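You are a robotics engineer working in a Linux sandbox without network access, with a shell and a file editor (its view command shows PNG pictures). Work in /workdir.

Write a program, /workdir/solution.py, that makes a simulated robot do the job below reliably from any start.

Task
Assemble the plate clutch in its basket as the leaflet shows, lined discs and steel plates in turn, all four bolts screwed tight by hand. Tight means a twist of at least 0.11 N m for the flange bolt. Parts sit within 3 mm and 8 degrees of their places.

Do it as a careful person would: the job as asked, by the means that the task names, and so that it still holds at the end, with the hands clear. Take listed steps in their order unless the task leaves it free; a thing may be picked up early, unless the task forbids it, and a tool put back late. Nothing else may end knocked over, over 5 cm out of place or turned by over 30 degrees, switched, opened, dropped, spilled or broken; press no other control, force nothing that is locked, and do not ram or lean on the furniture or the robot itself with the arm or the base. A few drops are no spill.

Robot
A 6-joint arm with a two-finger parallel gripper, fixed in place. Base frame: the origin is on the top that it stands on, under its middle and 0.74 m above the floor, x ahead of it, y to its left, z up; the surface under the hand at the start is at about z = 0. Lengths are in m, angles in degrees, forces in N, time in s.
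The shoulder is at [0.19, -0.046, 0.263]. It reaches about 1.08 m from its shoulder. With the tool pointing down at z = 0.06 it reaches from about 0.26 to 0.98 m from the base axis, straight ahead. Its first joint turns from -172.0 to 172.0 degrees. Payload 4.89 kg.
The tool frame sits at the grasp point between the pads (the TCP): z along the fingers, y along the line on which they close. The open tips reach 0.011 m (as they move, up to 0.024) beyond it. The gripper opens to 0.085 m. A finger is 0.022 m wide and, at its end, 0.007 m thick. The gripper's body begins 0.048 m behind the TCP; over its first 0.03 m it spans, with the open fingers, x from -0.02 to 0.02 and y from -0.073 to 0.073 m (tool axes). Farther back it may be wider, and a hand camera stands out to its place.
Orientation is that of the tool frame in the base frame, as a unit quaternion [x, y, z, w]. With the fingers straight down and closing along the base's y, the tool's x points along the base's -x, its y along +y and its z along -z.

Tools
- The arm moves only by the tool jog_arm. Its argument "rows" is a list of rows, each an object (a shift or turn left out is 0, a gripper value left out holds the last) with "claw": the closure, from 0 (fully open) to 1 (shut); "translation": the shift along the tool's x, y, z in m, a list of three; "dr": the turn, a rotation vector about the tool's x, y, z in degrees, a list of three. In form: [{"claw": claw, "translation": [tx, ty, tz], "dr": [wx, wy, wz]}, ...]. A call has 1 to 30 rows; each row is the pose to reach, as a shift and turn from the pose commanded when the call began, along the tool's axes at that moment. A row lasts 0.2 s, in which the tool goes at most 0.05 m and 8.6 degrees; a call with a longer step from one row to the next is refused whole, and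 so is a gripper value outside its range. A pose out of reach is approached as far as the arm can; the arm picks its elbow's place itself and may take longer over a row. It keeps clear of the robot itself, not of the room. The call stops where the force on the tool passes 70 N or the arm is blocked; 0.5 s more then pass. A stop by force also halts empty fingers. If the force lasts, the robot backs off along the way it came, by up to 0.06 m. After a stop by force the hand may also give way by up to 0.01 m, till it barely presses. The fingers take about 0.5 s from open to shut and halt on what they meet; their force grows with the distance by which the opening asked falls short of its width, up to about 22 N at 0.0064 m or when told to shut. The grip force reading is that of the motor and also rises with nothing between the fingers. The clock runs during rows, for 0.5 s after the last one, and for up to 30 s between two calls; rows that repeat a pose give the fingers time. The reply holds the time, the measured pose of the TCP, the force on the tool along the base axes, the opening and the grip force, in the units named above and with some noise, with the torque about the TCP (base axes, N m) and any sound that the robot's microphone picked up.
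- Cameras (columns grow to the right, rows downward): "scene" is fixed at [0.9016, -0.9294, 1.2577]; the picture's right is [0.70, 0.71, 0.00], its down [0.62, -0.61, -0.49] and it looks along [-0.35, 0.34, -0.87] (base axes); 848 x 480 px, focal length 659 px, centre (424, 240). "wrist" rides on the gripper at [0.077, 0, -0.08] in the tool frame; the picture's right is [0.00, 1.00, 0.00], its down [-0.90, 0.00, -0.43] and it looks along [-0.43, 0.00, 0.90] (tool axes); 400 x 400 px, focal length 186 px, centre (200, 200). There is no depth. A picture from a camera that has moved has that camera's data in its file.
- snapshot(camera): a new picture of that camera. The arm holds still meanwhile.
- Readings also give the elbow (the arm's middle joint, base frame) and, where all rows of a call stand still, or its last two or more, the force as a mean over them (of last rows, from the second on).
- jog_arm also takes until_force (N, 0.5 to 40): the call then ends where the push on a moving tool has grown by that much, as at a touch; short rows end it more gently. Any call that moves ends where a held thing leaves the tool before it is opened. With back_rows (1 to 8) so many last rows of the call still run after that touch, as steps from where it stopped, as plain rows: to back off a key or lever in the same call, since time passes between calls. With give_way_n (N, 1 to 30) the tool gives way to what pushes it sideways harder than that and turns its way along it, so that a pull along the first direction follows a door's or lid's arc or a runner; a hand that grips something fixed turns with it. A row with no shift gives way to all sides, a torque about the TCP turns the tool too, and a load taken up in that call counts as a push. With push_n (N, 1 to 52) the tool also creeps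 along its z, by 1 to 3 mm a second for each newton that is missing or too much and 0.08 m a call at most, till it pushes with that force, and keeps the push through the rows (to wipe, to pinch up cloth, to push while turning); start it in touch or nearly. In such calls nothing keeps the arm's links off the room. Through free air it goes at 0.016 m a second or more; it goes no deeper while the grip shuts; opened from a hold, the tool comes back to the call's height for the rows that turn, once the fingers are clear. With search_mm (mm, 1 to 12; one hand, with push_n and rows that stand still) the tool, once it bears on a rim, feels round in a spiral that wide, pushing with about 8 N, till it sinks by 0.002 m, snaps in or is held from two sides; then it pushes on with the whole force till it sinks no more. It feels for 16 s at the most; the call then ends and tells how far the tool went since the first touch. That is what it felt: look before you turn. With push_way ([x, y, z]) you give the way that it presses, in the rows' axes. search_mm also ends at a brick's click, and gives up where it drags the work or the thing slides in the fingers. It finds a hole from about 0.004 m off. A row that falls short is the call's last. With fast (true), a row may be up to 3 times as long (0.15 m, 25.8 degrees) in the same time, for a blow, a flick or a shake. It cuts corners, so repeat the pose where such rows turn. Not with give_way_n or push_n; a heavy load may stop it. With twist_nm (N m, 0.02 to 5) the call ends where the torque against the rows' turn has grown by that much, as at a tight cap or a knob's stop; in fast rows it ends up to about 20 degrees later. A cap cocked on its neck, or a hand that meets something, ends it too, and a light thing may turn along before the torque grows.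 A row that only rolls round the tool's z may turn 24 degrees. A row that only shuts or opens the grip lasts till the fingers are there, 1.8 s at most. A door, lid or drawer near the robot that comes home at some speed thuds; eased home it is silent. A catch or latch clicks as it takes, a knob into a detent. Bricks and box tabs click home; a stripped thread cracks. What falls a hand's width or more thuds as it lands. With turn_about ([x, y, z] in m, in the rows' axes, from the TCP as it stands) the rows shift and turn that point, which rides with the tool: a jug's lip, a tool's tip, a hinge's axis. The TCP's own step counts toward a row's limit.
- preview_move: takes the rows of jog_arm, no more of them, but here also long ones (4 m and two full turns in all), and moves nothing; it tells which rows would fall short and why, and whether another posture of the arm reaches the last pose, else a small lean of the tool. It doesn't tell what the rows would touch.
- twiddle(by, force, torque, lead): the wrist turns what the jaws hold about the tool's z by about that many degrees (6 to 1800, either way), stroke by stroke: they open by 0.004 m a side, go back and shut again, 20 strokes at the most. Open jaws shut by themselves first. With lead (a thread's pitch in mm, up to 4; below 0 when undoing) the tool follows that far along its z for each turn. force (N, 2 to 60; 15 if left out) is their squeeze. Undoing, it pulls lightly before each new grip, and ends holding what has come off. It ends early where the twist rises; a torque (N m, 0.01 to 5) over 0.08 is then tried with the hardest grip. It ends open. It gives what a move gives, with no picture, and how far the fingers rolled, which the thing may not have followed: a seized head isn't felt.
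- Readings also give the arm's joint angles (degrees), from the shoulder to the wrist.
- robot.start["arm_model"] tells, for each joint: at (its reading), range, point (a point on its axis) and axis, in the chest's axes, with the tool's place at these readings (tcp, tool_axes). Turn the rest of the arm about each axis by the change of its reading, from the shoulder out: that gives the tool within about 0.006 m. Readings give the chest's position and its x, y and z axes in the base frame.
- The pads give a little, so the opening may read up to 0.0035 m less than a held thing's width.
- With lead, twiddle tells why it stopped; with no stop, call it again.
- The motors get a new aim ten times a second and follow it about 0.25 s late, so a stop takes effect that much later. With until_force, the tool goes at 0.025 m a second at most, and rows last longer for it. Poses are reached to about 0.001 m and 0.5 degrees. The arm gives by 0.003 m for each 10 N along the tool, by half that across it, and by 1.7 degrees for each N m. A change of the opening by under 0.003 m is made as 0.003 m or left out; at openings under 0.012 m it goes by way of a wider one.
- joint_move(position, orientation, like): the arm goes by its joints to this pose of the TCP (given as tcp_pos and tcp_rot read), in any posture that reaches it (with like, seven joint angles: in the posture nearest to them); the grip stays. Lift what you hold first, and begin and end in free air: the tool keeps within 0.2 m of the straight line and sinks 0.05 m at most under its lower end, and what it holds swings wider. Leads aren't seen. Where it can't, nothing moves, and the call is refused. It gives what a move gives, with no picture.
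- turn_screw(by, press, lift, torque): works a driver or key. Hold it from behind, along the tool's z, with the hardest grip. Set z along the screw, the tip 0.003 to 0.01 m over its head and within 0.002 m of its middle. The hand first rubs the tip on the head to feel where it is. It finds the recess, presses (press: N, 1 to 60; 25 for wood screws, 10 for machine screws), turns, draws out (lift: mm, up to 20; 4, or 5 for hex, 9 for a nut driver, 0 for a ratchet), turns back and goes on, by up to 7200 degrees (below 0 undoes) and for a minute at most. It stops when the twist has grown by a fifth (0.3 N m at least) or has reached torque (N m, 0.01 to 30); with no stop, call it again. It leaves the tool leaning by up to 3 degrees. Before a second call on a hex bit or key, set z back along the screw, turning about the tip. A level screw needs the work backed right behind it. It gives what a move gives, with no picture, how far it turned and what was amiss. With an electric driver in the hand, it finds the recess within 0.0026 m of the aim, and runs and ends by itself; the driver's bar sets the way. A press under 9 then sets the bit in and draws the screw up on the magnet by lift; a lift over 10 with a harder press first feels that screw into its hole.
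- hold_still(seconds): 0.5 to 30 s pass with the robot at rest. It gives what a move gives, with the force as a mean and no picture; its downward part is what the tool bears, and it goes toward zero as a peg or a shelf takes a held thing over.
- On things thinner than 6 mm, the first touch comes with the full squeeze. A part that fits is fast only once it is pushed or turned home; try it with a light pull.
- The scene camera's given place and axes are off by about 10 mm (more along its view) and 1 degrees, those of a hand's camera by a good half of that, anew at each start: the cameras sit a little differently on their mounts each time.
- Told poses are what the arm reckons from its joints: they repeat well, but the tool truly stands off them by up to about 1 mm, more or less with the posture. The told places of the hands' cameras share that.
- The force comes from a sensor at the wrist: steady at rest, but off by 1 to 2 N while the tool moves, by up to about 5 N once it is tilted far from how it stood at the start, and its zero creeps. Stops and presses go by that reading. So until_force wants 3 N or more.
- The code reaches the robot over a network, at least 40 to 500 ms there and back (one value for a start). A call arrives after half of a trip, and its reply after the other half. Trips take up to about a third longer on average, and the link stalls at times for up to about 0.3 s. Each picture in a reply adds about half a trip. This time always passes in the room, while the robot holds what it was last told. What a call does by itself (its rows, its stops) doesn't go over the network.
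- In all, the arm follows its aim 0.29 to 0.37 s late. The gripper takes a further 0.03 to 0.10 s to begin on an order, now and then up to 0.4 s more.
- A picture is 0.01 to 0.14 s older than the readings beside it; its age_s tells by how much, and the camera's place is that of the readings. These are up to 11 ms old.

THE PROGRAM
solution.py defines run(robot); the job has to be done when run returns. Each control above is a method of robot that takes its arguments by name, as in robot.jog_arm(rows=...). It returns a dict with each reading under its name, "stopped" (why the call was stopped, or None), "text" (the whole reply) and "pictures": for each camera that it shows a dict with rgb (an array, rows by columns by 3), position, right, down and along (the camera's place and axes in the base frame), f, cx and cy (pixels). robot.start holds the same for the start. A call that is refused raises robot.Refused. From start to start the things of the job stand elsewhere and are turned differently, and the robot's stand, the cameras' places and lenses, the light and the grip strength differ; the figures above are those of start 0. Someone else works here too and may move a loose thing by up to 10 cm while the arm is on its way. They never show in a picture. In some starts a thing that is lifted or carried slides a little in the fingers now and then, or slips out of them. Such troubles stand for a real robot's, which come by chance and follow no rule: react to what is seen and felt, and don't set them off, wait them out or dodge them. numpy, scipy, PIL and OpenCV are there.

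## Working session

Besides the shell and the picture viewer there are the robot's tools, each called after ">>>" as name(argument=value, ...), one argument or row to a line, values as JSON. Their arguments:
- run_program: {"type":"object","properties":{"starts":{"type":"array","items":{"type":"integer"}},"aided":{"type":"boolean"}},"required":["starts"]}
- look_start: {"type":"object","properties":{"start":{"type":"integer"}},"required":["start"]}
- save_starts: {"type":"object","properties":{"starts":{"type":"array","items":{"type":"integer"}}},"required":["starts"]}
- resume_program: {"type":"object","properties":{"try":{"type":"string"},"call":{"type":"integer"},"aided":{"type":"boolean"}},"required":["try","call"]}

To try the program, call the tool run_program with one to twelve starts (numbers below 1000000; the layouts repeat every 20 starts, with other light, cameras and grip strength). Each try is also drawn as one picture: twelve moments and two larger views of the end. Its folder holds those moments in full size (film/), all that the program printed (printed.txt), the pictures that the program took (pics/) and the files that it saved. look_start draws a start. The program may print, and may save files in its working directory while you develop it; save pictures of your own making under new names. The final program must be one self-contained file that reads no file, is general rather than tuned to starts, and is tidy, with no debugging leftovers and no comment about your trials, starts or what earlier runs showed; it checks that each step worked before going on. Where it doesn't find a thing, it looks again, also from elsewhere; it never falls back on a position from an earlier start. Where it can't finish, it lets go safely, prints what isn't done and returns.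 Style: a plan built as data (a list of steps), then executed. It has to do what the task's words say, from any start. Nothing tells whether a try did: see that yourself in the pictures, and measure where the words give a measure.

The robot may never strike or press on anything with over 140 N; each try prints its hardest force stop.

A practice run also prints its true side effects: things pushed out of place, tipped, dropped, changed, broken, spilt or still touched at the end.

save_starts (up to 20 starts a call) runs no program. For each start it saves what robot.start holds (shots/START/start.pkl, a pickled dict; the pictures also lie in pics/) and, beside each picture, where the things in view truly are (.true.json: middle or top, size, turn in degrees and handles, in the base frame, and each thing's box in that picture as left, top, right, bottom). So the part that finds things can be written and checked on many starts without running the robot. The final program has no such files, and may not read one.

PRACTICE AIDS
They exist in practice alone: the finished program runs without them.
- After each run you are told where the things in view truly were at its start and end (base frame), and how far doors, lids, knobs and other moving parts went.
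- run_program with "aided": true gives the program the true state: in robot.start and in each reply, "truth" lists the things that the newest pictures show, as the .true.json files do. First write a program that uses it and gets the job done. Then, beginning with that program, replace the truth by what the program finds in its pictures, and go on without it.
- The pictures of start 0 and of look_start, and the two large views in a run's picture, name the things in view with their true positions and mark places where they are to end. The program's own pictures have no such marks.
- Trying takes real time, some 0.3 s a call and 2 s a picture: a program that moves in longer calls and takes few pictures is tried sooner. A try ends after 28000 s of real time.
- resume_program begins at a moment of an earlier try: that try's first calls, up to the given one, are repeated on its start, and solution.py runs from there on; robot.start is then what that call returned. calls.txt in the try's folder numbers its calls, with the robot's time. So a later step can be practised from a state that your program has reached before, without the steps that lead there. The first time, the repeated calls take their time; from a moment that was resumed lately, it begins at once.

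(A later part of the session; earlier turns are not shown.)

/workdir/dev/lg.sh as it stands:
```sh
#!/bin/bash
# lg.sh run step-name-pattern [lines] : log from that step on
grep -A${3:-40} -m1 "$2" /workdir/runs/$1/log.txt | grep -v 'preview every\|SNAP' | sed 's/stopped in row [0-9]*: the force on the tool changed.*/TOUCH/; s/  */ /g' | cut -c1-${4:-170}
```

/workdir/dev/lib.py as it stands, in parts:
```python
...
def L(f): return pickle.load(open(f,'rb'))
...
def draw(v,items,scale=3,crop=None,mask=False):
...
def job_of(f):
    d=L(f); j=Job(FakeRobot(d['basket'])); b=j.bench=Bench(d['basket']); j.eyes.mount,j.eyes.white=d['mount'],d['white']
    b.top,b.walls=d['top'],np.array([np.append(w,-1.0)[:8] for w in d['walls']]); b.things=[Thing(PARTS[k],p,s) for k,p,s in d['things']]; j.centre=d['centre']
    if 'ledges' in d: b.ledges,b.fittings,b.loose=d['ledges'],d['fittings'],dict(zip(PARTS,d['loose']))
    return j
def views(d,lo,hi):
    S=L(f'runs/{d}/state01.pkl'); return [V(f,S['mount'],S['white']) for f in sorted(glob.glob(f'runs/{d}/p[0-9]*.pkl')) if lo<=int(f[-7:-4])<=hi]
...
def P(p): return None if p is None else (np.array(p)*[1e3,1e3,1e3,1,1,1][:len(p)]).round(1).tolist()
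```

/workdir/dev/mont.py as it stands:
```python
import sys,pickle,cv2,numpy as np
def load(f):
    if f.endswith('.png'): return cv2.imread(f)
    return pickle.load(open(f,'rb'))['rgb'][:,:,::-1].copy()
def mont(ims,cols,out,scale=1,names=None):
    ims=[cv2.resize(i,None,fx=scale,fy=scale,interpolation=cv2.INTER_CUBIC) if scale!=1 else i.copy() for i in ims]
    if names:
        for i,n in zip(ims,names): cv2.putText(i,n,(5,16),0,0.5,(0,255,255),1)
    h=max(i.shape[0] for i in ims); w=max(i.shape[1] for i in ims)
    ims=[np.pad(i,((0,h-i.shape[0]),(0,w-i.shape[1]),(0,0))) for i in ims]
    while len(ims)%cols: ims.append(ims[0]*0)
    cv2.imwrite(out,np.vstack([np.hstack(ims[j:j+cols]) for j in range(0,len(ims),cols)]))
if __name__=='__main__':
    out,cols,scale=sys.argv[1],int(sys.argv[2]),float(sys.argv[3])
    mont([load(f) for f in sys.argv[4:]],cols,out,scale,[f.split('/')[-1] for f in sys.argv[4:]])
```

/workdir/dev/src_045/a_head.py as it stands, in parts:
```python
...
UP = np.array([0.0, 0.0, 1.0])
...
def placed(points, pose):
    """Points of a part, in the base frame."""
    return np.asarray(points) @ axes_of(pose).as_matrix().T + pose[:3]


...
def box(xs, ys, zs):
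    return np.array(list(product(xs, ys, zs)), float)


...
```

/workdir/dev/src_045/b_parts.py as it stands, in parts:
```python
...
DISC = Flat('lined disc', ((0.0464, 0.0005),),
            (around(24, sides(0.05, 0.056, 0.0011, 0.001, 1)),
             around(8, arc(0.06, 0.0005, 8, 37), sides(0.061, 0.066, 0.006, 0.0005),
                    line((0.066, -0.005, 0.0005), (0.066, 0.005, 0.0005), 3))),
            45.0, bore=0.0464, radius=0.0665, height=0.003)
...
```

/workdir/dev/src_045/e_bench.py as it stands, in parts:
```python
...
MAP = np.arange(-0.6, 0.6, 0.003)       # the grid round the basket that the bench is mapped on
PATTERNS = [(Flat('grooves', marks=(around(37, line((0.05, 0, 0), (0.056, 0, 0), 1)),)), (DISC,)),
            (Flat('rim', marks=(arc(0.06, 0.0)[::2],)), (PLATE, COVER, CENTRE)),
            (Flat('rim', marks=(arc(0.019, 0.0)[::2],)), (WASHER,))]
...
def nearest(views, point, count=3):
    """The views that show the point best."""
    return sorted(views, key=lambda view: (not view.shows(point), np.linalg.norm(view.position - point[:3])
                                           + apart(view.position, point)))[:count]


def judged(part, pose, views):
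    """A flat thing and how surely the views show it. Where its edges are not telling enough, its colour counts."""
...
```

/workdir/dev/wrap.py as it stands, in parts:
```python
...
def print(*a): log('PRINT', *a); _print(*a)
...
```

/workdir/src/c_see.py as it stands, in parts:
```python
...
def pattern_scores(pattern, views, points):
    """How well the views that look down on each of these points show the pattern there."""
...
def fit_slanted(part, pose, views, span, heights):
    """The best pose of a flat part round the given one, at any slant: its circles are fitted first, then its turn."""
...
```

View /workdir/runs/045_start201/film.png

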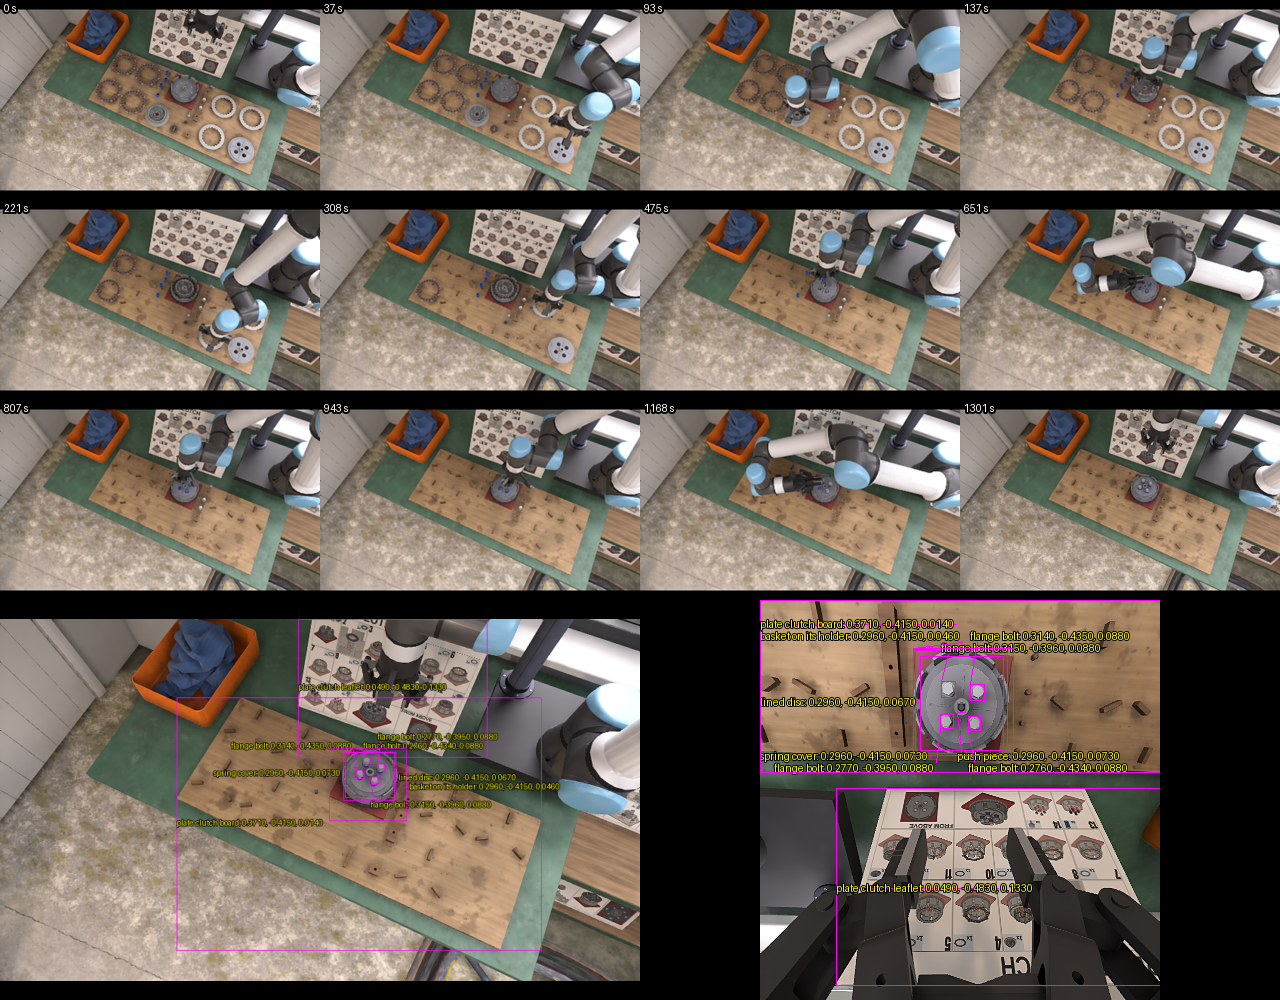

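>>> run_program(
  starts=[210,212,214,215,218,219],
)

```text
start 210: the program ran to its end; ended at 371 s after 211 calls; force stops 0; side effects: none; picture: runs/047_start210/film.png
truly, at the start (base frame, m): centre washer middle [0.497, -0.38, 0.021], turned 90.0 degrees; splined centre middle [0.467, -0.485, 0.032], turned 90.0 degrees; lined disc middle [0.287, -0.626, 0.026], turned 90.0 degrees; toothed steel plate middle [0.287, -0.204, 0.025], turned 90.0 degrees; lined disc middle [0.287, -0.77, 0.026], turned 90.0 degrees; toothed steel plate middle [0.287, -0.06, 0.025], turned 90.0 degrees; lined disc middle [0.457, -0.626, 0.026], turned 90.0 degrees; toothed steel plate middle [0.457, -0.204, 0.025], turned 90.0 degrees; lined disc middle [0.457, -0.77, 0.026], turned 90.0 degrees; push piece middle [0.443, -0.332, 0.03], turned -21.0 degrees; spring cover middle [0.457, -0.06, 0.027], turned 90.0 degrees; blue spring middle [0.427, -0.391, 0.027], turned 122.0 degrees; blue spring middle [0.566, -0.397, 0.008], turned -89.0 degrees; blue spring middle [0.297, -0.535, 0.027], turned -133.0 degrees; blue spring middle [0.355, -0.518, 0.027], turned 142.0 degrees; flange bolt middle [0.394, -0.305, 0.026], turned 90.0 degrees
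truly, at the end (base frame, m): splined centre middle [0.297, -0.415, 0.068], turned 89.0 degrees; lined disc middle [0.297, -0.415, 0.054], turned 91.0 degrees; toothed steel plate middle [0.297, -0.415, 0.067], turned 90.0 degrees; lined disc middle [0.287, -0.77, 0.026], turned 90.0 degrees; toothed steel plate middle [0.287, -0.06, 0.025], turned 90.0 degrees; lined disc middle [0.457, -0.626, 0.026], turned 90.0 degrees; toothed steel plate middle [0.457, -0.204, 0.025], turned 90.0 degrees; lined disc middle [0.457, -0.77, 0.026], turned 90.0 degrees; push piece middle [0.443, -0.332, 0.03], turned -21.0 degrees; spring cover middle [0.457, -0.06, 0.027], turned 90.0 degrees; blue spring middle [0.427, -0.391, 0.027], turned 122.0 degrees; blue spring middle [0.566, -0.397, 0.008], turned -89.0 degrees; blue spring middle [0.297, -0.535, 0.027], turned -133.0 degrees; blue spring middle [0.355, -0.518, 0.027], turned 142.0 degrees; flange bolt middle [0.394, -0.305, 0.026], turned 90.0 degrees; flange bolt middle [0.346, -0.305, 0.026], turned 90.0 degrees
LEFT ['steel plate 1'] time 370.6

start 212: the program ran to its end; ended at 995 s after 604 calls; force stops 0; side effects: none; picture: runs/047_start212/film.png
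truly, at the start (base frame, m): centre washer middle [0.497, -0.38, 0.021], turned 90.0 degrees; splined centre middle [0.467, -0.485, 0.032], turned 90.0 degrees; lined disc middle [0.287, -0.626, 0.026], turned 90.0 degrees; toothed steel plate middle [0.287, -0.204, 0.025], turned 90.0 degrees; lined disc middle [0.287, -0.77, 0.026], turned 90.0 degrees; toothed steel plate middle [0.287, -0.06, 0.025], turned 90.0 degrees; lined disc middle [0.457, -0.626, 0.026], turned 90.0 degrees; toothed steel plate middle [0.457, -0.204, 0.025], turned 90.0 degrees; lined disc middle [0.457, -0.77, 0.026], turned 90.0 degrees; push piece middle [0.491, -0.338, 0.03], turned -14.0 degrees; spring cover middle [0.457, -0.06, 0.027], turned 90.0 degrees; blue spring middle [0.43, -0.349, 0.027], turned 92.0 degrees; blue spring middle [0.373, -0.526, 0.027], turned -123.0 degrees; blue spring middle [0.278, -0.525, 0.027], turned 90.0 degrees; blue spring middle [0.23, -0.525, 0.027], turned 90.0 degrees; flange bolt middle [0.41, -0.398, 0.022], turned 124.0 degrees
truly, at the end (base frame, m): lined disc middle [0.296, -0.415, 0.067], turned 90.0 degrees; push piece middle [0.296, -0.415, 0.073], turned -90.0 degrees; spring cover middle [0.296, -0.415, 0.073], turned 89.0 degrees; flange bolt middle [0.315, -0.434, 0.088], turned -128.0 degrees; flange bolt middle [0.315, -0.396, 0.088], turned 56.0 degrees; flange bolt middle [0.277, -0.396, 0.088], turned 21.0 degrees; flange bolt middle [0.277, -0.434, 0.088], turned 54.0 degrees; plate clutch leaflet middle [0.044, -0.46, 0.133], turned 93.0 degrees; basket on its holder middle [0.296, -0.415, 0.046], turned 90.0 degrees; plate clutch board middle [0.371, -0.415, 0.014], turned 90.0 degrees
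A bolt is tightened with 0.25 N m.
A bolt is tightened with 0.24 N m.
A bolt is tightened with 0.23 N m.
A bolt is tightened with 0.25 N m.
LEFT [] time 995.0

start 214: the program ran to its end; ended at 376 s after 213 calls; force stops 0; side effects: none; picture: runs/047_start214/film.png
truly, at the start (base frame, m): centre washer middle [0.447, -0.38, 0.021], turned 90.0 degrees; splined centre middle [0.417, -0.485, 0.032], turned 90.0 degrees; lined disc middle [0.237, -0.626, 0.026], turned 90.0 degrees; toothed steel plate middle [0.237, -0.204, 0.025], turned 90.0 degrees; lined disc middle [0.237, -0.77, 0.026], turned 90.0 degrees; toothed steel plate middle [0.237, -0.06, 0.025], turned 90.0 degrees; lined disc middle [0.407, -0.626, 0.026], turned 90.0 degrees; toothed steel plate middle [0.407, -0.204, 0.025], turned 90.0 degrees; lined disc middle [0.407, -0.77, 0.026], turned 90.0 degrees; push piece middle [0.447, -0.31, 0.032], turned 90.0 degrees; spring cover middle [0.407, -0.06, 0.027], turned 90.0 degrees; blue spring middle [0.324, -0.525, 0.027], turned 90.0 degrees; blue spring middle [0.397, -0.33, 0.027], turned -45.0 degrees; blue spring middle [0.255, -0.522, 0.027], turned 105.0 degrees; blue spring middle [0.375, -0.394, 0.027], turned -110.0 degrees; flange bolt middle [0.344, -0.305, 0.026], turned 90.0 degrees
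truly, at the end (base frame, m): splined centre middle [0.247, -0.415, 0.068], turned 90.0 degrees; lined disc middle [0.247, -0.415, 0.054], turned 46.0 degrees; toothed steel plate middle [0.237, -0.204, 0.025], turned 90.0 degrees; lined disc middle [0.237, -0.77, 0.026], turned 90.0 degrees; toothed steel plate middle [0.237, -0.06, 0.025], turned 90.0 degrees; lined disc middle [0.407, -0.626, 0.026], turned 90.0 degrees; toothed steel plate middle [0.247, -0.415, 0.067], turned 90.0 degrees; lined disc middle [0.407, -0.77, 0.026], turned 90.0 degrees; push piece middle [0.447, -0.31, 0.032], turned 90.0 degrees; spring cover middle [0.407, -0.06, 0.027], turned 90.0 degrees; blue spring middle [0.324, -0.525, 0.027], turned 90.0 degrees; blue spring middle [0.397, -0.33, 0.027], turned -45.0 degrees; blue spring middle [0.255, -0.522, 0.027], turned 105.0 degrees; blue spring middle [0.375, -0.394, 0.027], turned -110.0 degrees; flange bolt middle [0.344, -0.305, 0.026], turned 90.0 degrees; flange bolt middle [0.296, -0.305, 0.026], turned 90.0 degrees
LEFT ['steel plate 1'] time 376.3

start 215: the program ran to its end; ended at 1456 s after 832 calls; force stops 0; side effects: none; picture: runs/047_start215/film.png
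truly, at the start (base frame, m): centre washer middle [0.547, -0.33, 0.021], turned 90.0 degrees; splined centre middle [0.517, -0.435, 0.032], turned 90.0 degrees; lined disc middle [0.337, -0.576, 0.026], turned 90.0 degrees; toothed steel plate middle [0.337, -0.154, 0.025], turned 90.0 degrees; lined disc middle [0.337, -0.72, 0.026], turned 90.0 degrees; toothed steel plate middle [0.337, -0.01, 0.025], turned 90.0 degrees; lined disc middle [0.507, -0.576, 0.026], turned 90.0 degrees; toothed steel plate middle [0.507, -0.154, 0.025], turned 90.0 degrees; lined disc middle [0.507, -0.72, 0.026], turned 90.0 degrees; push piece middle [0.506, -0.263, 0.03], turned 173.0 degrees; spring cover middle [0.507, -0.01, 0.027], turned 90.0 degrees; blue spring middle [0.409, -0.467, 0.027], turned -117.0 degrees; blue spring middle [0.376, -0.475, 0.027], turned 90.0 degrees; blue spring middle [0.256, -0.471, 0.027], turned 150.0 degrees; blue spring middle [0.294, -0.474, 0.027], turned 10.0 degrees; flange bolt middle [0.447, -0.284, 0.022], turned -141.0 degrees
truly, at the end (base frame, m): lined disc middle [0.345, -0.365, 0.067], turned 90.0 degrees; push piece middle [0.344, -0.365, 0.073], turned -98.0 degrees; spring cover middle [0.344, -0.365, 0.073], turned 90.0 degrees; flange bolt middle [0.364, -0.384, 0.088], turned -58.0 degrees; flange bolt middle [0.363, -0.346, 0.088], turned 50.0 degrees; flange bolt middle [0.325, -0.346, 0.088], turned 28.0 degrees; flange bolt middle [0.326, -0.384, 0.088], turned 50.0 degrees; basket on its holder middle [0.345, -0.365, 0.046], turned 90.0 degrees; plate clutch leaflet middle [0.102, -0.456, 0.133], turned 85.0 degrees; plate clutch board middle [0.42, -0.365, 0.014], turned 90.0 degrees
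A bolt is tightened with 0.36 N m.
A bolt is tightened with 0.32 N m.
A bolt is tightened with 0.31 N m.
flange bolt 4: the fingers do not hold the flange bolt
flange bolt 4: the fingers do not hold the flange bolt
flange bolt 4: the fingers met something on the way to the flange bolt
flange bolt 4: the fingers met something on the way to the flange bolt
flange bolt 4: the fingers do not hold the flange bolt
flange bolt 4: the fingers met something on the way to the flange bolt
flange bolt 4: the fingers met something on the way to the flange bolt
A bolt is tightened with 0.32 N m.
LEFT [] time 1455.9

start 218: the program ran to its end; ended at 1274 s after 803 calls; force stops 0; side effects: none; picture: runs/047_start218/film.png
truly, at the start (base frame, m): centre washer middle [0.547, -0.33, 0.021], turned 90.0 degrees; splined centre middle [0.517, -0.435, 0.032], turned 90.0 degrees; lined disc middle [0.337, -0.576, 0.026], turned 90.0 degrees; toothed steel plate middle [0.337, -0.154, 0.025], turned 90.0 degrees; lined disc middle [0.337, -0.72, 0.026], turned 90.0 degrees; toothed steel plate middle [0.337, -0.01, 0.025], turned 90.0 degrees; lined disc middle [0.507, -0.576, 0.026], turned 90.0 degrees; toothed steel plate middle [0.507, -0.154, 0.025], turned 90.0 degrees; lined disc middle [0.507, -0.72, 0.026], turned 90.0 degrees; push piece middle [0.516, -0.283, 0.03], turned 80.0 degrees; spring cover middle [0.507, -0.01, 0.027], turned 90.0 degrees; blue spring middle [0.473, -0.334, 0.027], turned 88.0 degrees; blue spring middle [0.376, -0.475, 0.027], turned 90.0 degrees; blue spring middle [0.328, -0.475, 0.027], turned 90.0 degrees; blue spring middle [0.28, -0.475, 0.027], turned 90.0 degrees; flange bolt middle [0.444, -0.255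, 0.026], turned 90.0 degrees
truly, at the end (base frame, m): splined centre middle [0.347, -0.365, 0.068], turned 90.0 degrees; lined disc middle [0.339, -0.54, 0.03], turned 67.0 degrees; toothed steel plate middle [0.346, -0.365, 0.065], turned 180.0 degrees; lined disc middle [0.347, -0.365, 0.063], turned 45.0 degrees; push piece middle [0.516, -0.283, 0.03], turned 80.0 degrees; spring cover middle [0.507, -0.01, 0.027], turned 90.0 degrees; blue spring middle [0.473, -0.334, 0.027], turned 88.0 degrees; blue spring middle [0.376, -0.475, 0.027], turned 90.0 degrees; blue spring middle [0.328, -0.475, 0.027], turned 90.0 degrees; blue spring middle [0.28, -0.475, 0.027], turned 90.0 degrees; flange bolt middle [0.444, -0.255, 0.026], turned 90.0 degrees; flange bolt middle [0.396, -0.255, 0.026], turned 90.0 degrees; flange bolt middle [0.348, -0.255, 0.026], turned 90.0 degrees; flange bolt middle [0.301, -0.228, 0.022], turned -178.0 degrees; plate clutch leaflet middle [0.131, -0.359, 0.133], turned 91.0 degrees; basket on its holder middle [0.347, -0.365, 0.046], turned 90.0 degrees
lined disc 3: the lined disc is not to be seen on the fingers
lined disc 4: no lined disc is to be seen
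lined disc 4: no lined disc is to be seen
lined disc 4: no lined disc is to be seen
lined disc 4: no lined disc is to be seen
lined disc 4: no lined disc is to be seen
lined disc 4: no lined disc is to be seen
lined disc 4: no lined disc is to be seen
lined disc 4: no lined disc is to be seen
lined disc 4: no lined disc is to be seen
lined disc 4: no lined disc is to be seen
LEFT ['lined disc 4'] time 1273.6

start 219: the program ran to its end; ended at 1106 s after 575 calls; force stops 0; side effects: none; picture: runs/047_start219/film.png
truly, at the start (base frame, m): centre washer middle [0.447, -0.38, 0.021], turned 90.0 degrees; splined centre middle [0.417, -0.485, 0.032], turned 90.0 degrees; lined disc middle [0.237, -0.626, 0.026], turned 90.0 degrees; toothed steel plate middle [0.237, -0.204, 0.025], turned 90.0 degrees; lined disc middle [0.237, -0.77, 0.026], turned 90.0 degrees; toothed steel plate middle [0.237, -0.06, 0.025], turned 90.0 degrees; lined disc middle [0.407, -0.626, 0.026], turned 90.0 degrees; toothed steel plate middle [0.407, -0.204, 0.025], turned 90.0 degrees; lined disc middle [0.407, -0.77, 0.026], turned 90.0 degrees; push piece middle [0.398, -0.307, 0.03], turned -110.0 degrees; spring cover middle [0.407, -0.06, 0.027], turned 90.0 degrees; blue spring middle [0.324, -0.525, 0.027], turned 90.0 degrees; blue spring middle [0.377, -0.343, 0.027], turned 147.0 degrees; blue spring middle [0.287, -0.519, 0.027], turned 32.0 degrees; blue spring middle [0.18, -0.525, 0.027], turned 90.0 degrees; flange bolt middle [0.373, -0.396, 0.022], turned 100.0 degrees
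truly, at the end (base frame, m): lined disc middle [0.244, -0.415, 0.067], turned 90.0 degrees; push piece middle [0.244, -0.415, 0.073], turned -111.0 degrees; spring cover middle [0.244, -0.415, 0.073], turned 90.0 degrees; blue spring middle [0.263, -0.396, 0.075], turned 121.0 degrees; blue spring middle [0.262, -0.434, 0.075], turned 118.0 degrees; blue spring middle [0.225, -0.396, 0.075], turned 30.0 degrees; blue spring middle [0.226, -0.434, 0.075], turned 118.0 degrees; flange bolt middle [0.225, -0.434, 0.088], turned -108.0 degrees; flange bolt middle [0.263, -0.434, 0.088], turned 49.0 degrees; flange bolt middle [0.225, -0.396, 0.088], turned 8.0 degrees; flange bolt middle [0.263, -0.395, 0.088], turned 18.0 degrees; basket on its holder middle [0.244, -0.415, 0.046], turned 90.0 degrees; plate clutch leaflet middle [-0.002, -0.5, 0.133], turned 79.0 degrees; plate clutch board middle [0.32, -0.415, 0.014], turned 90.0 degrees
A bolt is tightened with 0.32 N m.
A bolt is tightened with 0.31 N m.
A bolt is tightened with 0.32 N m.
A bolt is tightened with 0.32 N m.
LEFT [] time 1106.0
```

```bash
cd /workdir; dev/lg.sh 047_start210 'STEP steel plate 1' 60 210; echo; dev/lg.sh 047_start214 'STEP steel plate 1' 42 210
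```

```text
#### STEP steel plate 1 81
# take steel plate [ 286.8 -203.2 25. -0. 0. 0. ] awk 0.0 side -0 tilt 0 room 2.9
83 t136 1 [ 219.1 -414.4 165.1] s-0 l0 j94 F [0.0, 0.7, -0.3] Tz -0.03 w50.3 g0
84 t139 11 [ 287. -202.9 73.1] s-0 l0 j112 F [0.4, 0.8, 0.1] Tz 0.0 w60.5 g0
# confirm [ 286.3 -203.4 25. 0. 0. 0. ] 
86 t141 1 [ 286.9 -202.9 73. ] s0 l0 j112 F [0.3, 1.0, 0.3] Tz 0.02 w60.5 g0
87 t143 8 until=4.0 [ 286.6 -203.6 37.4] s0 l0 j112 F [0.2, 0.3, 0.4] Tz 0.01 w60.5 g0
88 t144 2 [ 286.6 -203.5 37.3] s0 l0 j112 F [0.1, 0.1, 0.4] Tz 0.01 w66.3 g0
89 t146 4 [ 286.6 -203.6 34.5] s0 l0 j112 F [0.1, 0.3, 1.3] Tz -0.01 w79.2 g0
90 t148 6 [ 286.5 -203.1 165.1] s0 l0 j112 F [0.1, 0.8, -0.9] Tz -0.02 w79.2 g0
# insert steel plate [ -0.3 0. 9.5 0.2 0. 179.9]
92 t151 9 [ 298. -414.1 131.1] s0 l0 j103 F [-0.3, 0.6, -0.3] Tz 0.0 w79.2 g0
# held [ 0. -0.1 -0.5 0.1 -0. 0. ] 
94 t153 1 [ 296.7 -414.4 131. ] s-0 l0 j104 F [0.1, 0.3, -0.6] Tz -0.01 w79.2 g0
95 t155 8 until=3.0 [ 296.9 -414.5 96.2] s-0 l0 j104 F [0.4, 0.8, -0.4] Tz 0.0 w79.2 g0
96 t157 6 until=3.5 [ 297.2 -414.7 89.5] s-0 l0 j104 F [0.1, 0.7, -0.3] Tz 0.01 w79.2 g0
97 t159 4 [ 297. -414.6 94.3] s-0 l0 j104 F [0.2, 0.7, 0.1] Tz 0.0 w63.9 g0
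98 t160 3 [ 296.9 -414.5 145.5] s-0 l0 j104 F [0.2, 0.6, -0.4] Tz -0.02 w63.9 g0
# inserted
99 t162 6 [ 219.5 -414.4 125.3] s-0 l0 j94 F [0.2, 0.6, 0.4] Tz 0.01 w50.0 g0
# check False [] []
# search basket
101 t165 7 [ 219.6 -414.6 125.2] s0 l0 j93 F [0.2, 0.4, 0.4] Tz 0.01 w50.0 g0
103 t167 6 [ 259.8 -464. 139.9] s0 l0 j98 F [-0.4, 0.9, -0.6] Tz -0.02 w50.0 g0
105 t169 5 [ 259.4 -364.8 140. ] s-0 l0 j100 F [0.0, 0.1, -0.1] Tz 0.0 w50.0 g0
# astray [(array([ 295.9, -414.5, 67.2, -0. , 10.3, 1.1]), np.float64(0.53), '')] []
# coax
107 t174 9 [ 296.7 -414.3 114.9] s-0 l0 j104 F [0.1, 0.2, 0.2] Tz -0.01 w84.7 g0
108 t179 26 until=3.0 [ 296.9 -414.2 84.4] s0 l0 j103 F [0.7, -0.1, 0.9] Tz 0.0 w85.3 g0 TOUCH
109 t182 10 push_=3 [ 297.1 -414.6 84.3] s-0 l0 j104 F [0.5, 0.8, 3.1] Tz -0.07 w85.3 g1
110 t184 3 [ 296.8 -414.6 144.2] s0 l0 j103 F [0.2, 0.4, -0.3] Tz -0.03 w84.7 g0
111 t186 6 [ 219. -413.8 124. ] s0 l0 j93 F [0.1, 0.7, 0.4] Tz 0.0 w50.0 g0
# check False [] []
# search basket
113 t188 5 [ 219.6 -414.7 125.4] s0 l0 j94 F [0.6, 0.4, -0.2] Tz -0.01 w50.0 g0
115 t190 6 [ 259.3 -464.1 140. ] s0 l0 j98 F [0.3, 0.8, -0.3] Tz -0.02 w50.0 g0
117 t192 5 [ 259.4 -364.3 140.3] s0 l0 j100 F [-0.2, 0.1, -0.3] Tz -0.01 w50.0 g0
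# astray [(array([ 296. , -414.3, 67.1, 0.1, 10. , 0.3]), np.float64(0.51), '')] []
# coax
119 t196 9 [ 296.5 -414.6 114.7] s0 l0 j103 F [0.4, 0.3, 0.4] Tz -0.01 w84.7 g0
120 t201 26 until=3.0 [ 296.3 -414.8 84.6] s0 l0 j104 F [0.5, 0.7, 1.3] Tz 0.0 w85.3 g0 TOUCH
121 t204 10 push_=3 [ 296.6 -414.7 84.3] s-1 l0 j104 F [1.0, 1.1, 3.0] Tz -0.05 w85.3 g1
122 t206 3 [ 296.5 -414.6 144.4] s-0 l0 j104 F [-0.2, 0.8, -0.4] Tz -0.03 w84.7 g0
123 t208 6 [ 219.4 -413.8 124.8] s0 l0 j93 F [0.2, 0.4, -0.5] Tz -0.01 w50.0 g0
# check False [] []
# search basket
125 t210 7 [ 219.1 -414.4 124.6] s0 l0 j94 F [0.6, 0.5, 0.3] Tz -0.01 w50.0 g0

#### STEP steel plate 1 82
# take steel plate [ 407.1 -204.2 25. -0.1 0. 0. ] awk 0.0 side -0 tilt 0 room 3.8
84 t136 1 [ 170.3 -415.2 164.8] s-0 l0 j87 F [0.4, 0.6, -0.4] Tz 0.0 w49.5 g0
85 t140 14 [ 407. -203.6 72.6] s-0 l0 j130 F [0.4, 0.1, 0.1] Tz 0.01 w60.7 g0
# confirm [ 406.7 -204.4 25. -0.2 0. 0. ] 
87 t141 1 [ 407.3 -204.9 72.5] s0 l0 j130 F [0.2, 0.5, -0.1] Tz 0.01 w60.7 g0
88 t144 7 until=4.0 [ 407.1 -204.6 37.7] s0 l0 j130 F [0.0, 0.6, 0.1] Tz 0.02 w60.7 g0 TOUCH
89 t145 2 [ 407.1 -204.5 37.7] s0 l0 j130 F [0.0, 0.2, -0.1] Tz 0.0 w66.8 g0
90 t147 4 [ 406.8 -204.5 34.6] s0 l0 j130 F [-0.4, 0.5, 1.1] Tz 0.01 w79.5 g0
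91 t149 6 [ 406.5 -204.9 166. ] s0 l0 j130 F [0.2, 0.4, -1.1] Tz 0.0 w79.3 g0
# insert steel plate [ -0. 0. 9.6 0.3 0.3 -179.8]
93 t152 10 [ 248.3 -417.1 131.7] s-0 l1 j98 F [-0.2, 0.4, -0.5] Tz 0.0 w79.3 g0
# held [-0.7 -0.3 -0.1 0.3 -0.2 -0.1] 
95 t154 1 [ 247.7 -415.1 131.7] s-1 l0 j98 F [0.4, 0.4, -0.9] Tz 0.0 w79.3 g0
96 t156 8 until=3.0 [ 247.5 -414.4 95.6] s-1 l1 j98 F [0.0, 0.5, -0.7] Tz 0.0 w79.3 g0
97 t158 5 until=3.5 [ 247.8 -414.6 89.7] s-1 l0 j98 F [-0.1, 0.6, -0.6] Tz 0.03 w79.3 g0
98 t160 4 [ 247.4 -414.7 93.9] s-1 l0 j98 F [0.0, 1.0, -0.9] Tz 0.0 w64.0 g0
99 t161 3 [ 247.4 -414.8 145.6] s-1 l0 j98 F [-0.1, 0.6, -0.8] Tz -0.01 w64.0 g0
# inserted
100 t163 6 [ 169.9 -414.5 125.1] s-0 l0 j87 F [-0.1, 0.5, -0.1] Tz 0.01 w50.0 g0
# check False [] []
# search basket
102 t165 5 [ 170.1 -416. 125.6] s-0 l0 j87 F [-0.3, 1.0, -0.2] Tz 0.02 w50.0 g0
104 t168 6 [ 209.9 -464.8 139.8] s-0 l0 j92 F [0.0, 0.8, -0.1] Tz 0.01 w50.0 g0
106 t170 5 [ 209.5 -365.8 140.2] s-0 l0 j93 F [0.2, 0.4, -0.7] Tz 0.01 w50.0 g0
# astray [(array([ 246. , -415.7, 67.6, -1.6, 9.2, -3.4]), np.float64(0.53), '')] []
# coax
108 t174 9 [ 247.1 -414.8 115.5] s-0 l0 j97 F [0.1, 0.6, -0.1] Tz 0.0 w85.3 g0
109 t176 1 [ 247.3 -415.7 115.4] s-0 l0 j97 F [-0.3, 0.6, 0.1] Tz 0.01 w85.3 g0
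110 t181 26 until=3.0 [ 247.4 -415.3 84.7] s-0 l0 j97 F [0.0, 0.8, 0.7] Tz 0.01 w85.3 g0 TOUCH
111 t184 10 push_=3 [ 246.7 -415.9 84.5] s1 l0 j96 F [-0.2, 1.3, 3.2] Tz -0.05 w85.3 g0
112 t185 3 [ 246.7 -415.5 144.2] s1 l0 j96 F [0.0, 0.7, -0.5] Tz -0.01 w85.3 g0
113 t187 6 [ 170.2 -415.1 123.9] s0 l0 j87 F [0.2, 0.8, 0.1] Tz 0.01 w50.0 g0
# check False [] []
```

```bash
cd /workdir && grep -c '# coax' runs/0[2-4]*/log.txt | grep -v ':0'; for r in runs/031_*; do echo $r $(grep '# CAL' $r/log.txt | sed 's/.*\] \[/[/'); grep -A6 '# insert steel plate' $r/log.txt | grep -E '# held' | cut -c1-120; done; sed -n 100,141p src/a_head.py
```

```text
runs/031_start136/log.txt:1
runs/043_start145/log.txt:5
runs/047_start210/log.txt:9
runs/047_start214/log.txt:9
runs/031_start124 [ 346.9 -414.6 0. -0.1 0. 0. ]
# held [ 0.2 -0.1  1.1 -0.4  0.1 -0.1] err [0.3 0.2 0.2] yaw -0.5 tilt 0
# held [-0.1 -0.2  0.2 -0.1 -0.  -0. ] err [ 0.   0.6 -0.2] yaw -0.2 tilt 0
# held [ 0.2 -0.5  0.8 -0.   0.   0.1] err [-0.1  0.3  0.4] yaw -0.1 tilt 1
runs/031_start125 [ 346.3 -415.4 0. -0.1 0. 0. ]
# held [-0.3 -0.3 -0.1  0.1  0.2  0.1] err [-1.6  0.2  0.6] yaw -0.3 tilt 0
# held [-0.3 -0.8  0.2  0.1  0.1 -0.1] err [-0.9 -0.6  0.1] yaw -0.2 tilt 0
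# held [-0.1 -0.6 -0.2  0.1  0.1  0. ] err [-1.2 -0.2 -0.1] yaw 0.4 tilt 0
runs/031_start127 [ 347.5 -415.6 0. 0.3 0. 0. ]
# held [ 0.8 -1.3 -0.6  0.2  0.   0.1] err [ 0.3 -0.9 -0.3] yaw 0.1 tilt 0
# held [-0.4 -0.4 -0.1  0.1  0.1  0.1] err [ 0.6 -0.5  0.1] yaw 0.1 tilt 0
# held [ 0.5 -0.4  0.1  0.1 -0.   0.1] err [ 0.7 -1.3 -0.3] yaw 0.1 tilt 0
runs/031_start129 [ 297.3 -414.7 0. -0. 0. 0. ]
# held [-0.7  0.7  0.1  0.1 -0.1  0.1] err [-0.3 -0.2  0.6] yaw 0.5 tilt 0
# held [-1.1  0.6 -0.4  0.4  0.2  0.3] err [-0.1 -0.3  0.2] yaw 0.1 tilt 0
# held [-0.   0.8 -0.2 -0.   0.2  0. ] err [ 0.3 -0.2 -0.1] yaw -0.3 tilt 0
runs/031_start131 [ 347.4 -365.1 0. 0.3 0. 0. ]
# held [ 0.1 -0.6 -0.8  0.3  0.   0.1] err [-0.1 -0.4 -0.4] yaw 0.6 tilt 0
# held [-1.1 -0.7 -0.2  0.2 -1.  -0.9] err [-0.5 -0.2 -0.6] yaw 0.4 tilt 0
# held [-0.8 -0.7 -1.5 -0.   0.1  0.1] err [-0.6 -0.  -1.2] yaw -0.2 tilt 0
runs/031_start133 [ 346.6 -365.1 0. 0.1 0. 0. ]
# held [ 0.  -1.  -0.5  0.3 -0.1  0. ] err [-0.6 -0.2  0.2] yaw 0.4 tilt 0
# held [-1.  -0.4 -0.1 -0.2  0.1  0.3] err [-0.7 -0.2  0.3] yaw -0.2 tilt 0
# held [-0.1 -0.7 -0.1  0.1  0.2 -0.1] err [-1.   0.2  0.1] yaw 0.0 tilt 0
runs/031_start136 [ 346.4 -365.3 0. -0.5 0. 0. ]
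# held [-0.5 -0.2 -0.3  0.   0.  -0. ] err [-1.  -0.8  0.1] yaw -0.5 tilt 0
# held [-0.3 -0.5 -0.6  0.1  0.1 -0.2] err [-0.2 -0.7 -0.4] yaw 0.0 tilt 0
# held [-0.7 -0.3 -0.9 -0.1 -0.  -0. ] err [-1.  -0.4 -0.6] yaw -1.0 tilt 0
runs/031_start137 [ 246.8 -414.7 0. -0.5 0. 0. ]
# held [-0.1  0.5 -0.1 -0.1 -0.   0. ] err [-0.4  0.5  0.3] yaw -0.6 tilt 0
# held [ 0.1  0.9  0.7 -0.  -0.2  0. ] err [ 0.3  1.  -0.2] yaw -0.2 tilt 0
# held [ 0.3  0.7 -0.3 -0.1 -0.1  0. ] err [ 0.   0.7 -0. ] yaw -0.3 tilt 0
        return Frame(self.place, Rot.from_euler('z', angle, degrees=True) * self.axes)

    def toward(self, other, share):
        return Frame(self.place + share * (other.place - self.place),
                     self.axes * Rot.from_rotvec(share * (self.axes.inv() * other.axes).as_rotvec()))

    def angle_to(self, other):
        return float(np.degrees((self.axes.inv() * other.axes).magnitude()))


def fingertip(width):
    """How far the fingertips reach beyond the TCP at this opening."""
    return float(np.sqrt(0.0576 ** 2 - (width / 2 - 0.0054) ** 2) - 0.0331)


def box(xs, ys, zs):
    return np.array(list(product(xs, ys, zs)), float)


def gripper_hulls(width):
    """The corners of convex pieces that make up the gripper, in the tool frame."""
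    end, gap = fingertip(width), width / 2
    pad = box((-0.011, 0.011), (gap, gap + 0.007), (end,))
    back = box((-0.011, 0.011), (gap, gap + 0.014), (end - 0.012, end - 0.038))
    inner = [box((-0.0195, 0.0195), (gap + 0.001, gap + 0.014), (end - 0.039,)),
             box((-0.0195, 0.0195), (0.006, 0.022), (-0.078,))]
    outer = [box((-0.0135, 0.0135), (gap + 0.01, gap + 0.03), (end - 0.044,)),
             box((-0.0135, 0.0135), (0.04, 0.048 + 0.6 * gap), (-0.065, -0.078))]
    pieces = [np.vstack(piece) for piece in ([pad, back], inner, outer)]
    body = np.vstack([box((-0.02, 0.02), (-0.035, 0.035), (-0.048,)), box((-0.038, 0.038), (-0.038, 0.038), (-0.08,))])
    return pieces + [piece * [1, -1, 1] for piece in pieces] + [body]


@cache
def hand_points(width):
    """Points all over the gripper, its camera and the wrist, in the tool frame."""
    hulls = gripper_hulls(width) + [box((0.03, 0.1), (-0.045, 0.045), (-0.06, -0.1)),
                                    box((-0.042, 0.042), (-0.042, 0.042), (-0.1, -0.3))]
    between = [hull[:, None] * share + hull * (1 - share) for hull in hulls for share in (0.25, 0.5)]
    return np.unique(np.vstack([points.reshape(-1, 3) for points in between]).round(4), axis=0)
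```

```bash
cd /workdir && dev/lg.sh 047_start218 'STEP lined disc 3' 50 330 | cut -c1-330; grep '# things' runs/047_start218/log.txt | tail -3
```

```text
#### STEP lined disc 3 136
# take lined disc [ 335. -718.7 25.5 -0.5 0. 0. ] awk 0.0 side 60 tilt 0 room 5.3
138 t206 1 [ 268.5 -364.4 164.7] s-0 l0 j102 F [-0.6, 0.3, -0.7] Tz 0.01 w49.6 g0
139 t209 14 [ 333.6 -719. 66.7] s59 l0 j41 F [-0.5, 0.0, 0.1] Tz 0.01 w65.5 g0
# confirm [ 335.7 -719.3 25.5 -0.4 0. 0. ] 
141 t210 1 [ 336.3 -719.5 66.7] s59 l0 j42 F [-0.6, 0.1, -0.2] Tz 0.0 w65.5 g0
142 t212 7 until=4.0 [ 336. -719.5 31.9] s59 l0 j42 F [0.4, 0.2, 0.1] Tz 0.04 w65.5 g0
143 t214 2 [ 336. -719.4 31.6] s59 l0 j42 F [0.1, 0.3, 0.3] Tz 0.04 w86.4 g0
144 t216 6 [ 335.8 -719. 165.2] s59 l0 j42 F [-0.3, -0.3, -0.2] Tz -0.01 w86.4 g0
# insert lined disc [ -0.1 0. 6.1 59.8 0.3 -180. ]
146 t219 12 [ 346.8 -364.3 128.5] s14 l0 j97 F [-0.1, -0.7, -0.1] Tz 0.03 w85.1 g0 heard: thud
# abandon
148 t224 16 [ 336.2 -719.7 66.1] s59 l0 j42 F [-0.5, -0.2, 0.3] Tz 0.01 w85.1 g0
149 t226 7 until=3.0 [ 336.2 -719.8 32. ] s59 l0 j42 F [-0.2, 0.1, 0.1] Tz 0.03 w85.1 g0
150 t227 4 [ 336.5 -719.8 35.8] s59 l0 j42 F [-0.5, -0.2, -0.7] Tz 0.02 w73.9 g0
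PRINT lined disc 3: the lined disc is not to be seen on the fingers
151 t229 6 [ 336.2 -719.4 165.2] s59 l0 j42 F [-0.6, -0.3, -0.4] Tz 0.0 w73.9 g0
152 t233 13 [ 268.1 -363.9 125. ] s-0 l0 j102 F [0.1, -0.1, 0.0] Tz 0.02 w50.0 g0
# check False [] []
# survey 2
154 t234 1 [ 268.3 -364.2 164.9] s-0 l0 j102 F [-0.5, 0.3, -0.3] Tz -0.01 w50.0 g0
155 t237 9 [ 296.3 -664.5 190.5] s-0 l0 j99 F [-0.4, 0.0, 0.1] Tz 0.01 w85.1 g0
157 t239 7 [ 297.7 -464.1 189.9] s-0 l0 j103 F [-0.6, 0.2, -0.3] Tz 0.01 w85.1 g0
159 t242 7 [ 299.6 -264.9 190.7] s-0 l0 j110 F [-0.4, 0.0, -0.3] Tz 0.02 w85.1 g0
161 t244 7 [315.8 -67.8 189.7] s-0 l0 j135 F [-0.4, -0.3, 0.1] Tz 0.02 w85.1 g0
163 t246 6 [471.8 -66.2 188.7] s-0 l0 j153 F [-0.6, -0.3, -0.4] Tz 0.0 w85.1 g0
165 t248 7 [ 468.9 -265.6 190.4] s-0 l0 j132 F [-0.4, 0.2, 0.0] Tz 0.0 w85.1 g0
167 t251 7 [ 467.4 -466.1 189.9] s-0 l0 j119 F [-0.3, 0.1, -0.6] Tz 0.02 w85.1 g0
169 t253 7 [ 465.5 -665.6 189.2] s-1 l0 j112 F [0.2, 0.1, -0.1] Tz 0.02 w85.1 g0
# things d disc [505, -719, 26, 0, 0] 0.83 | plate [336, -9, 25, 0, 0] 0.74 | cover [506, -10, 27, 0, 0] 0.81 | spring [375, -474, 27, 0, 0] 0.58 | spring [279, -472, 27, 0, 0] 0.69 | spring [472, -334, 27, 0, 0] 0.74 | e bolt [394, -254, 26, 0, 0] 0.80 | e bolt [346, -254, 26, 0, 0] 0.79 | piece [515, -282, 30, 0, 0] 0.59 | e b
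# search basket
171 t265 13 [ 269.3 -364.5 123.1] s-0 l0 j102 F [-0.4, 0.1, -0.1] Tz 0.02 w50.0 g0
173 t267 6 [ 308.3 -413.9 140.6] s-0 l0 j105 F [-0.3, 0.3, -0.6] Tz 0.01 w50.0 g0
175 t269 5 [ 309.4 -315.2 140. ] s-0 l0 j109 F [-0.3, -0.6, -0.2] Tz 0.01 w50.0 g0
# astray [] []
# things  cover [505, -10, 27, 0, 0] 0.80 | spring [471, -333, 27, 0, 0] 0.72 | spring [374, -474, 27, 0, 0] 0.73 | spring [326, -473, 27, 0, 0] 0.54 | spring [278, -473, 27, 0, 0] 0.71 | e bolt [299, -227, 22, 244, 106] 0.68 | e bolt [346, -254, 26, 0, 0] 0.82 |  piece [515, -283, 30, 0, 0] 0.70 | e bolt [394, -255, 26, 0, 0] 0.81 | e bolt [442, -255, 25, 0, 0] 0.83
# things  cover [506, -10, 27, 0, 0] 0.81 | spring [375, -474, 27, 0, 0] 0.60 | spring [279, -472, 27, 0, 0] 0.69 | spring [472, -334, 27, 0, 0] 0.74 | e bolt [394, -254, 26, 0, 0] 0.81 | e bolt [346, -254, 26, 0, 0] 0.79 |  piece [515, -282, 30, 0, 0] 0.60 | e bolt [442, -255, 26, 0, 0] 0.82 | e bolt [299, -226, 22, 242, 106] 0.62
# things  cover [505, -11, 27, -1, 0] 0.81 | spring [471, -333, 27, 0, 0] 0.76 | spring [374, -474, 27, 0, 0] 0.75 | spring [327, -473, 27, 0, 0] 0.54 | spring [278, -473, 27, 0, 0] 0.71 | e bolt [299, -227, 22, 245, 106] 0.68 | e bolt [347, -254, 26, 0, 0] 0.81 |  piece [514, -283, 30, 0, 0] 0.71 | e bolt [442, -255, 26, 0, 0] 0.83 | e bolt [394, -254, 26, 0, 0] 0.80
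```

```bash
cd /workdir && cat > dev/t22.py <<'E'
exec(open('/workdir/dev/lib.py').read())
j=job_of('runs/047_start218/state09.pkl'); b=j.bench
S=L('runs/047_start218/state09.pkl'); print(S['call'])
vs=views('047_start218',155,170)
p=np.array([.339,-.54,.03,67,0,0])
near=nearest(vs,p,3)
cv2.imwrite('dev/o.png',np.hstack([draw(v,[],2) for v in near[:2]]))
grid=placed(box(MAP,MAP,(0.0,)),b.basket); grid=grid[np.linalg.norm(grid[:,:2]-p[:2],axis=1)<0.03]
for pat,parts in PATTERNS[:2]:
  for z in (0.015,0.0235,0.03,0.036):
    pk=pattern_scores(pat,vs,grid+z*UP); print(pat.name,z,pk.max(),grid[pk.argmax()])
q=fit_slanted(DISC,p[:3],near[:2],0.008,np.arange(-0.008,0.021,0.004)-0+0.02); print(P(q),judged(DISC,q,near[:2]).sureness)
E
python dev/t22.py
```

```text
258
grooves 0.015 0.20269185631223285 [ 0.3352 -0.5417  0.    ]
grooves 0.0235 0.23545837680878837 [ 0.3352 -0.5387  0.    ]
grooves 0.03 0.1599661414180985 [ 0.3352 -0.5417  0.    ]
grooves 0.036 0.22079077105662293 [ 0.3352 -0.5387  0.    ]
rim 0.015 0.28737779337221403 [ 0.3442 -0.5387  0.    ]
rim 0.0235 0.2916989031069663 [ 0.3382 -0.5417  0.    ]
rim 0.03 0.2789831751395138 [ 0.3202 -0.5385  0.    ]
rim 0.036 0.3361520538890386 [ 0.3231 -0.5446  0.    ]
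[337.7, -540.2, 38.5, 21.9, 4.7, 3.9] 0.374445109889689
```

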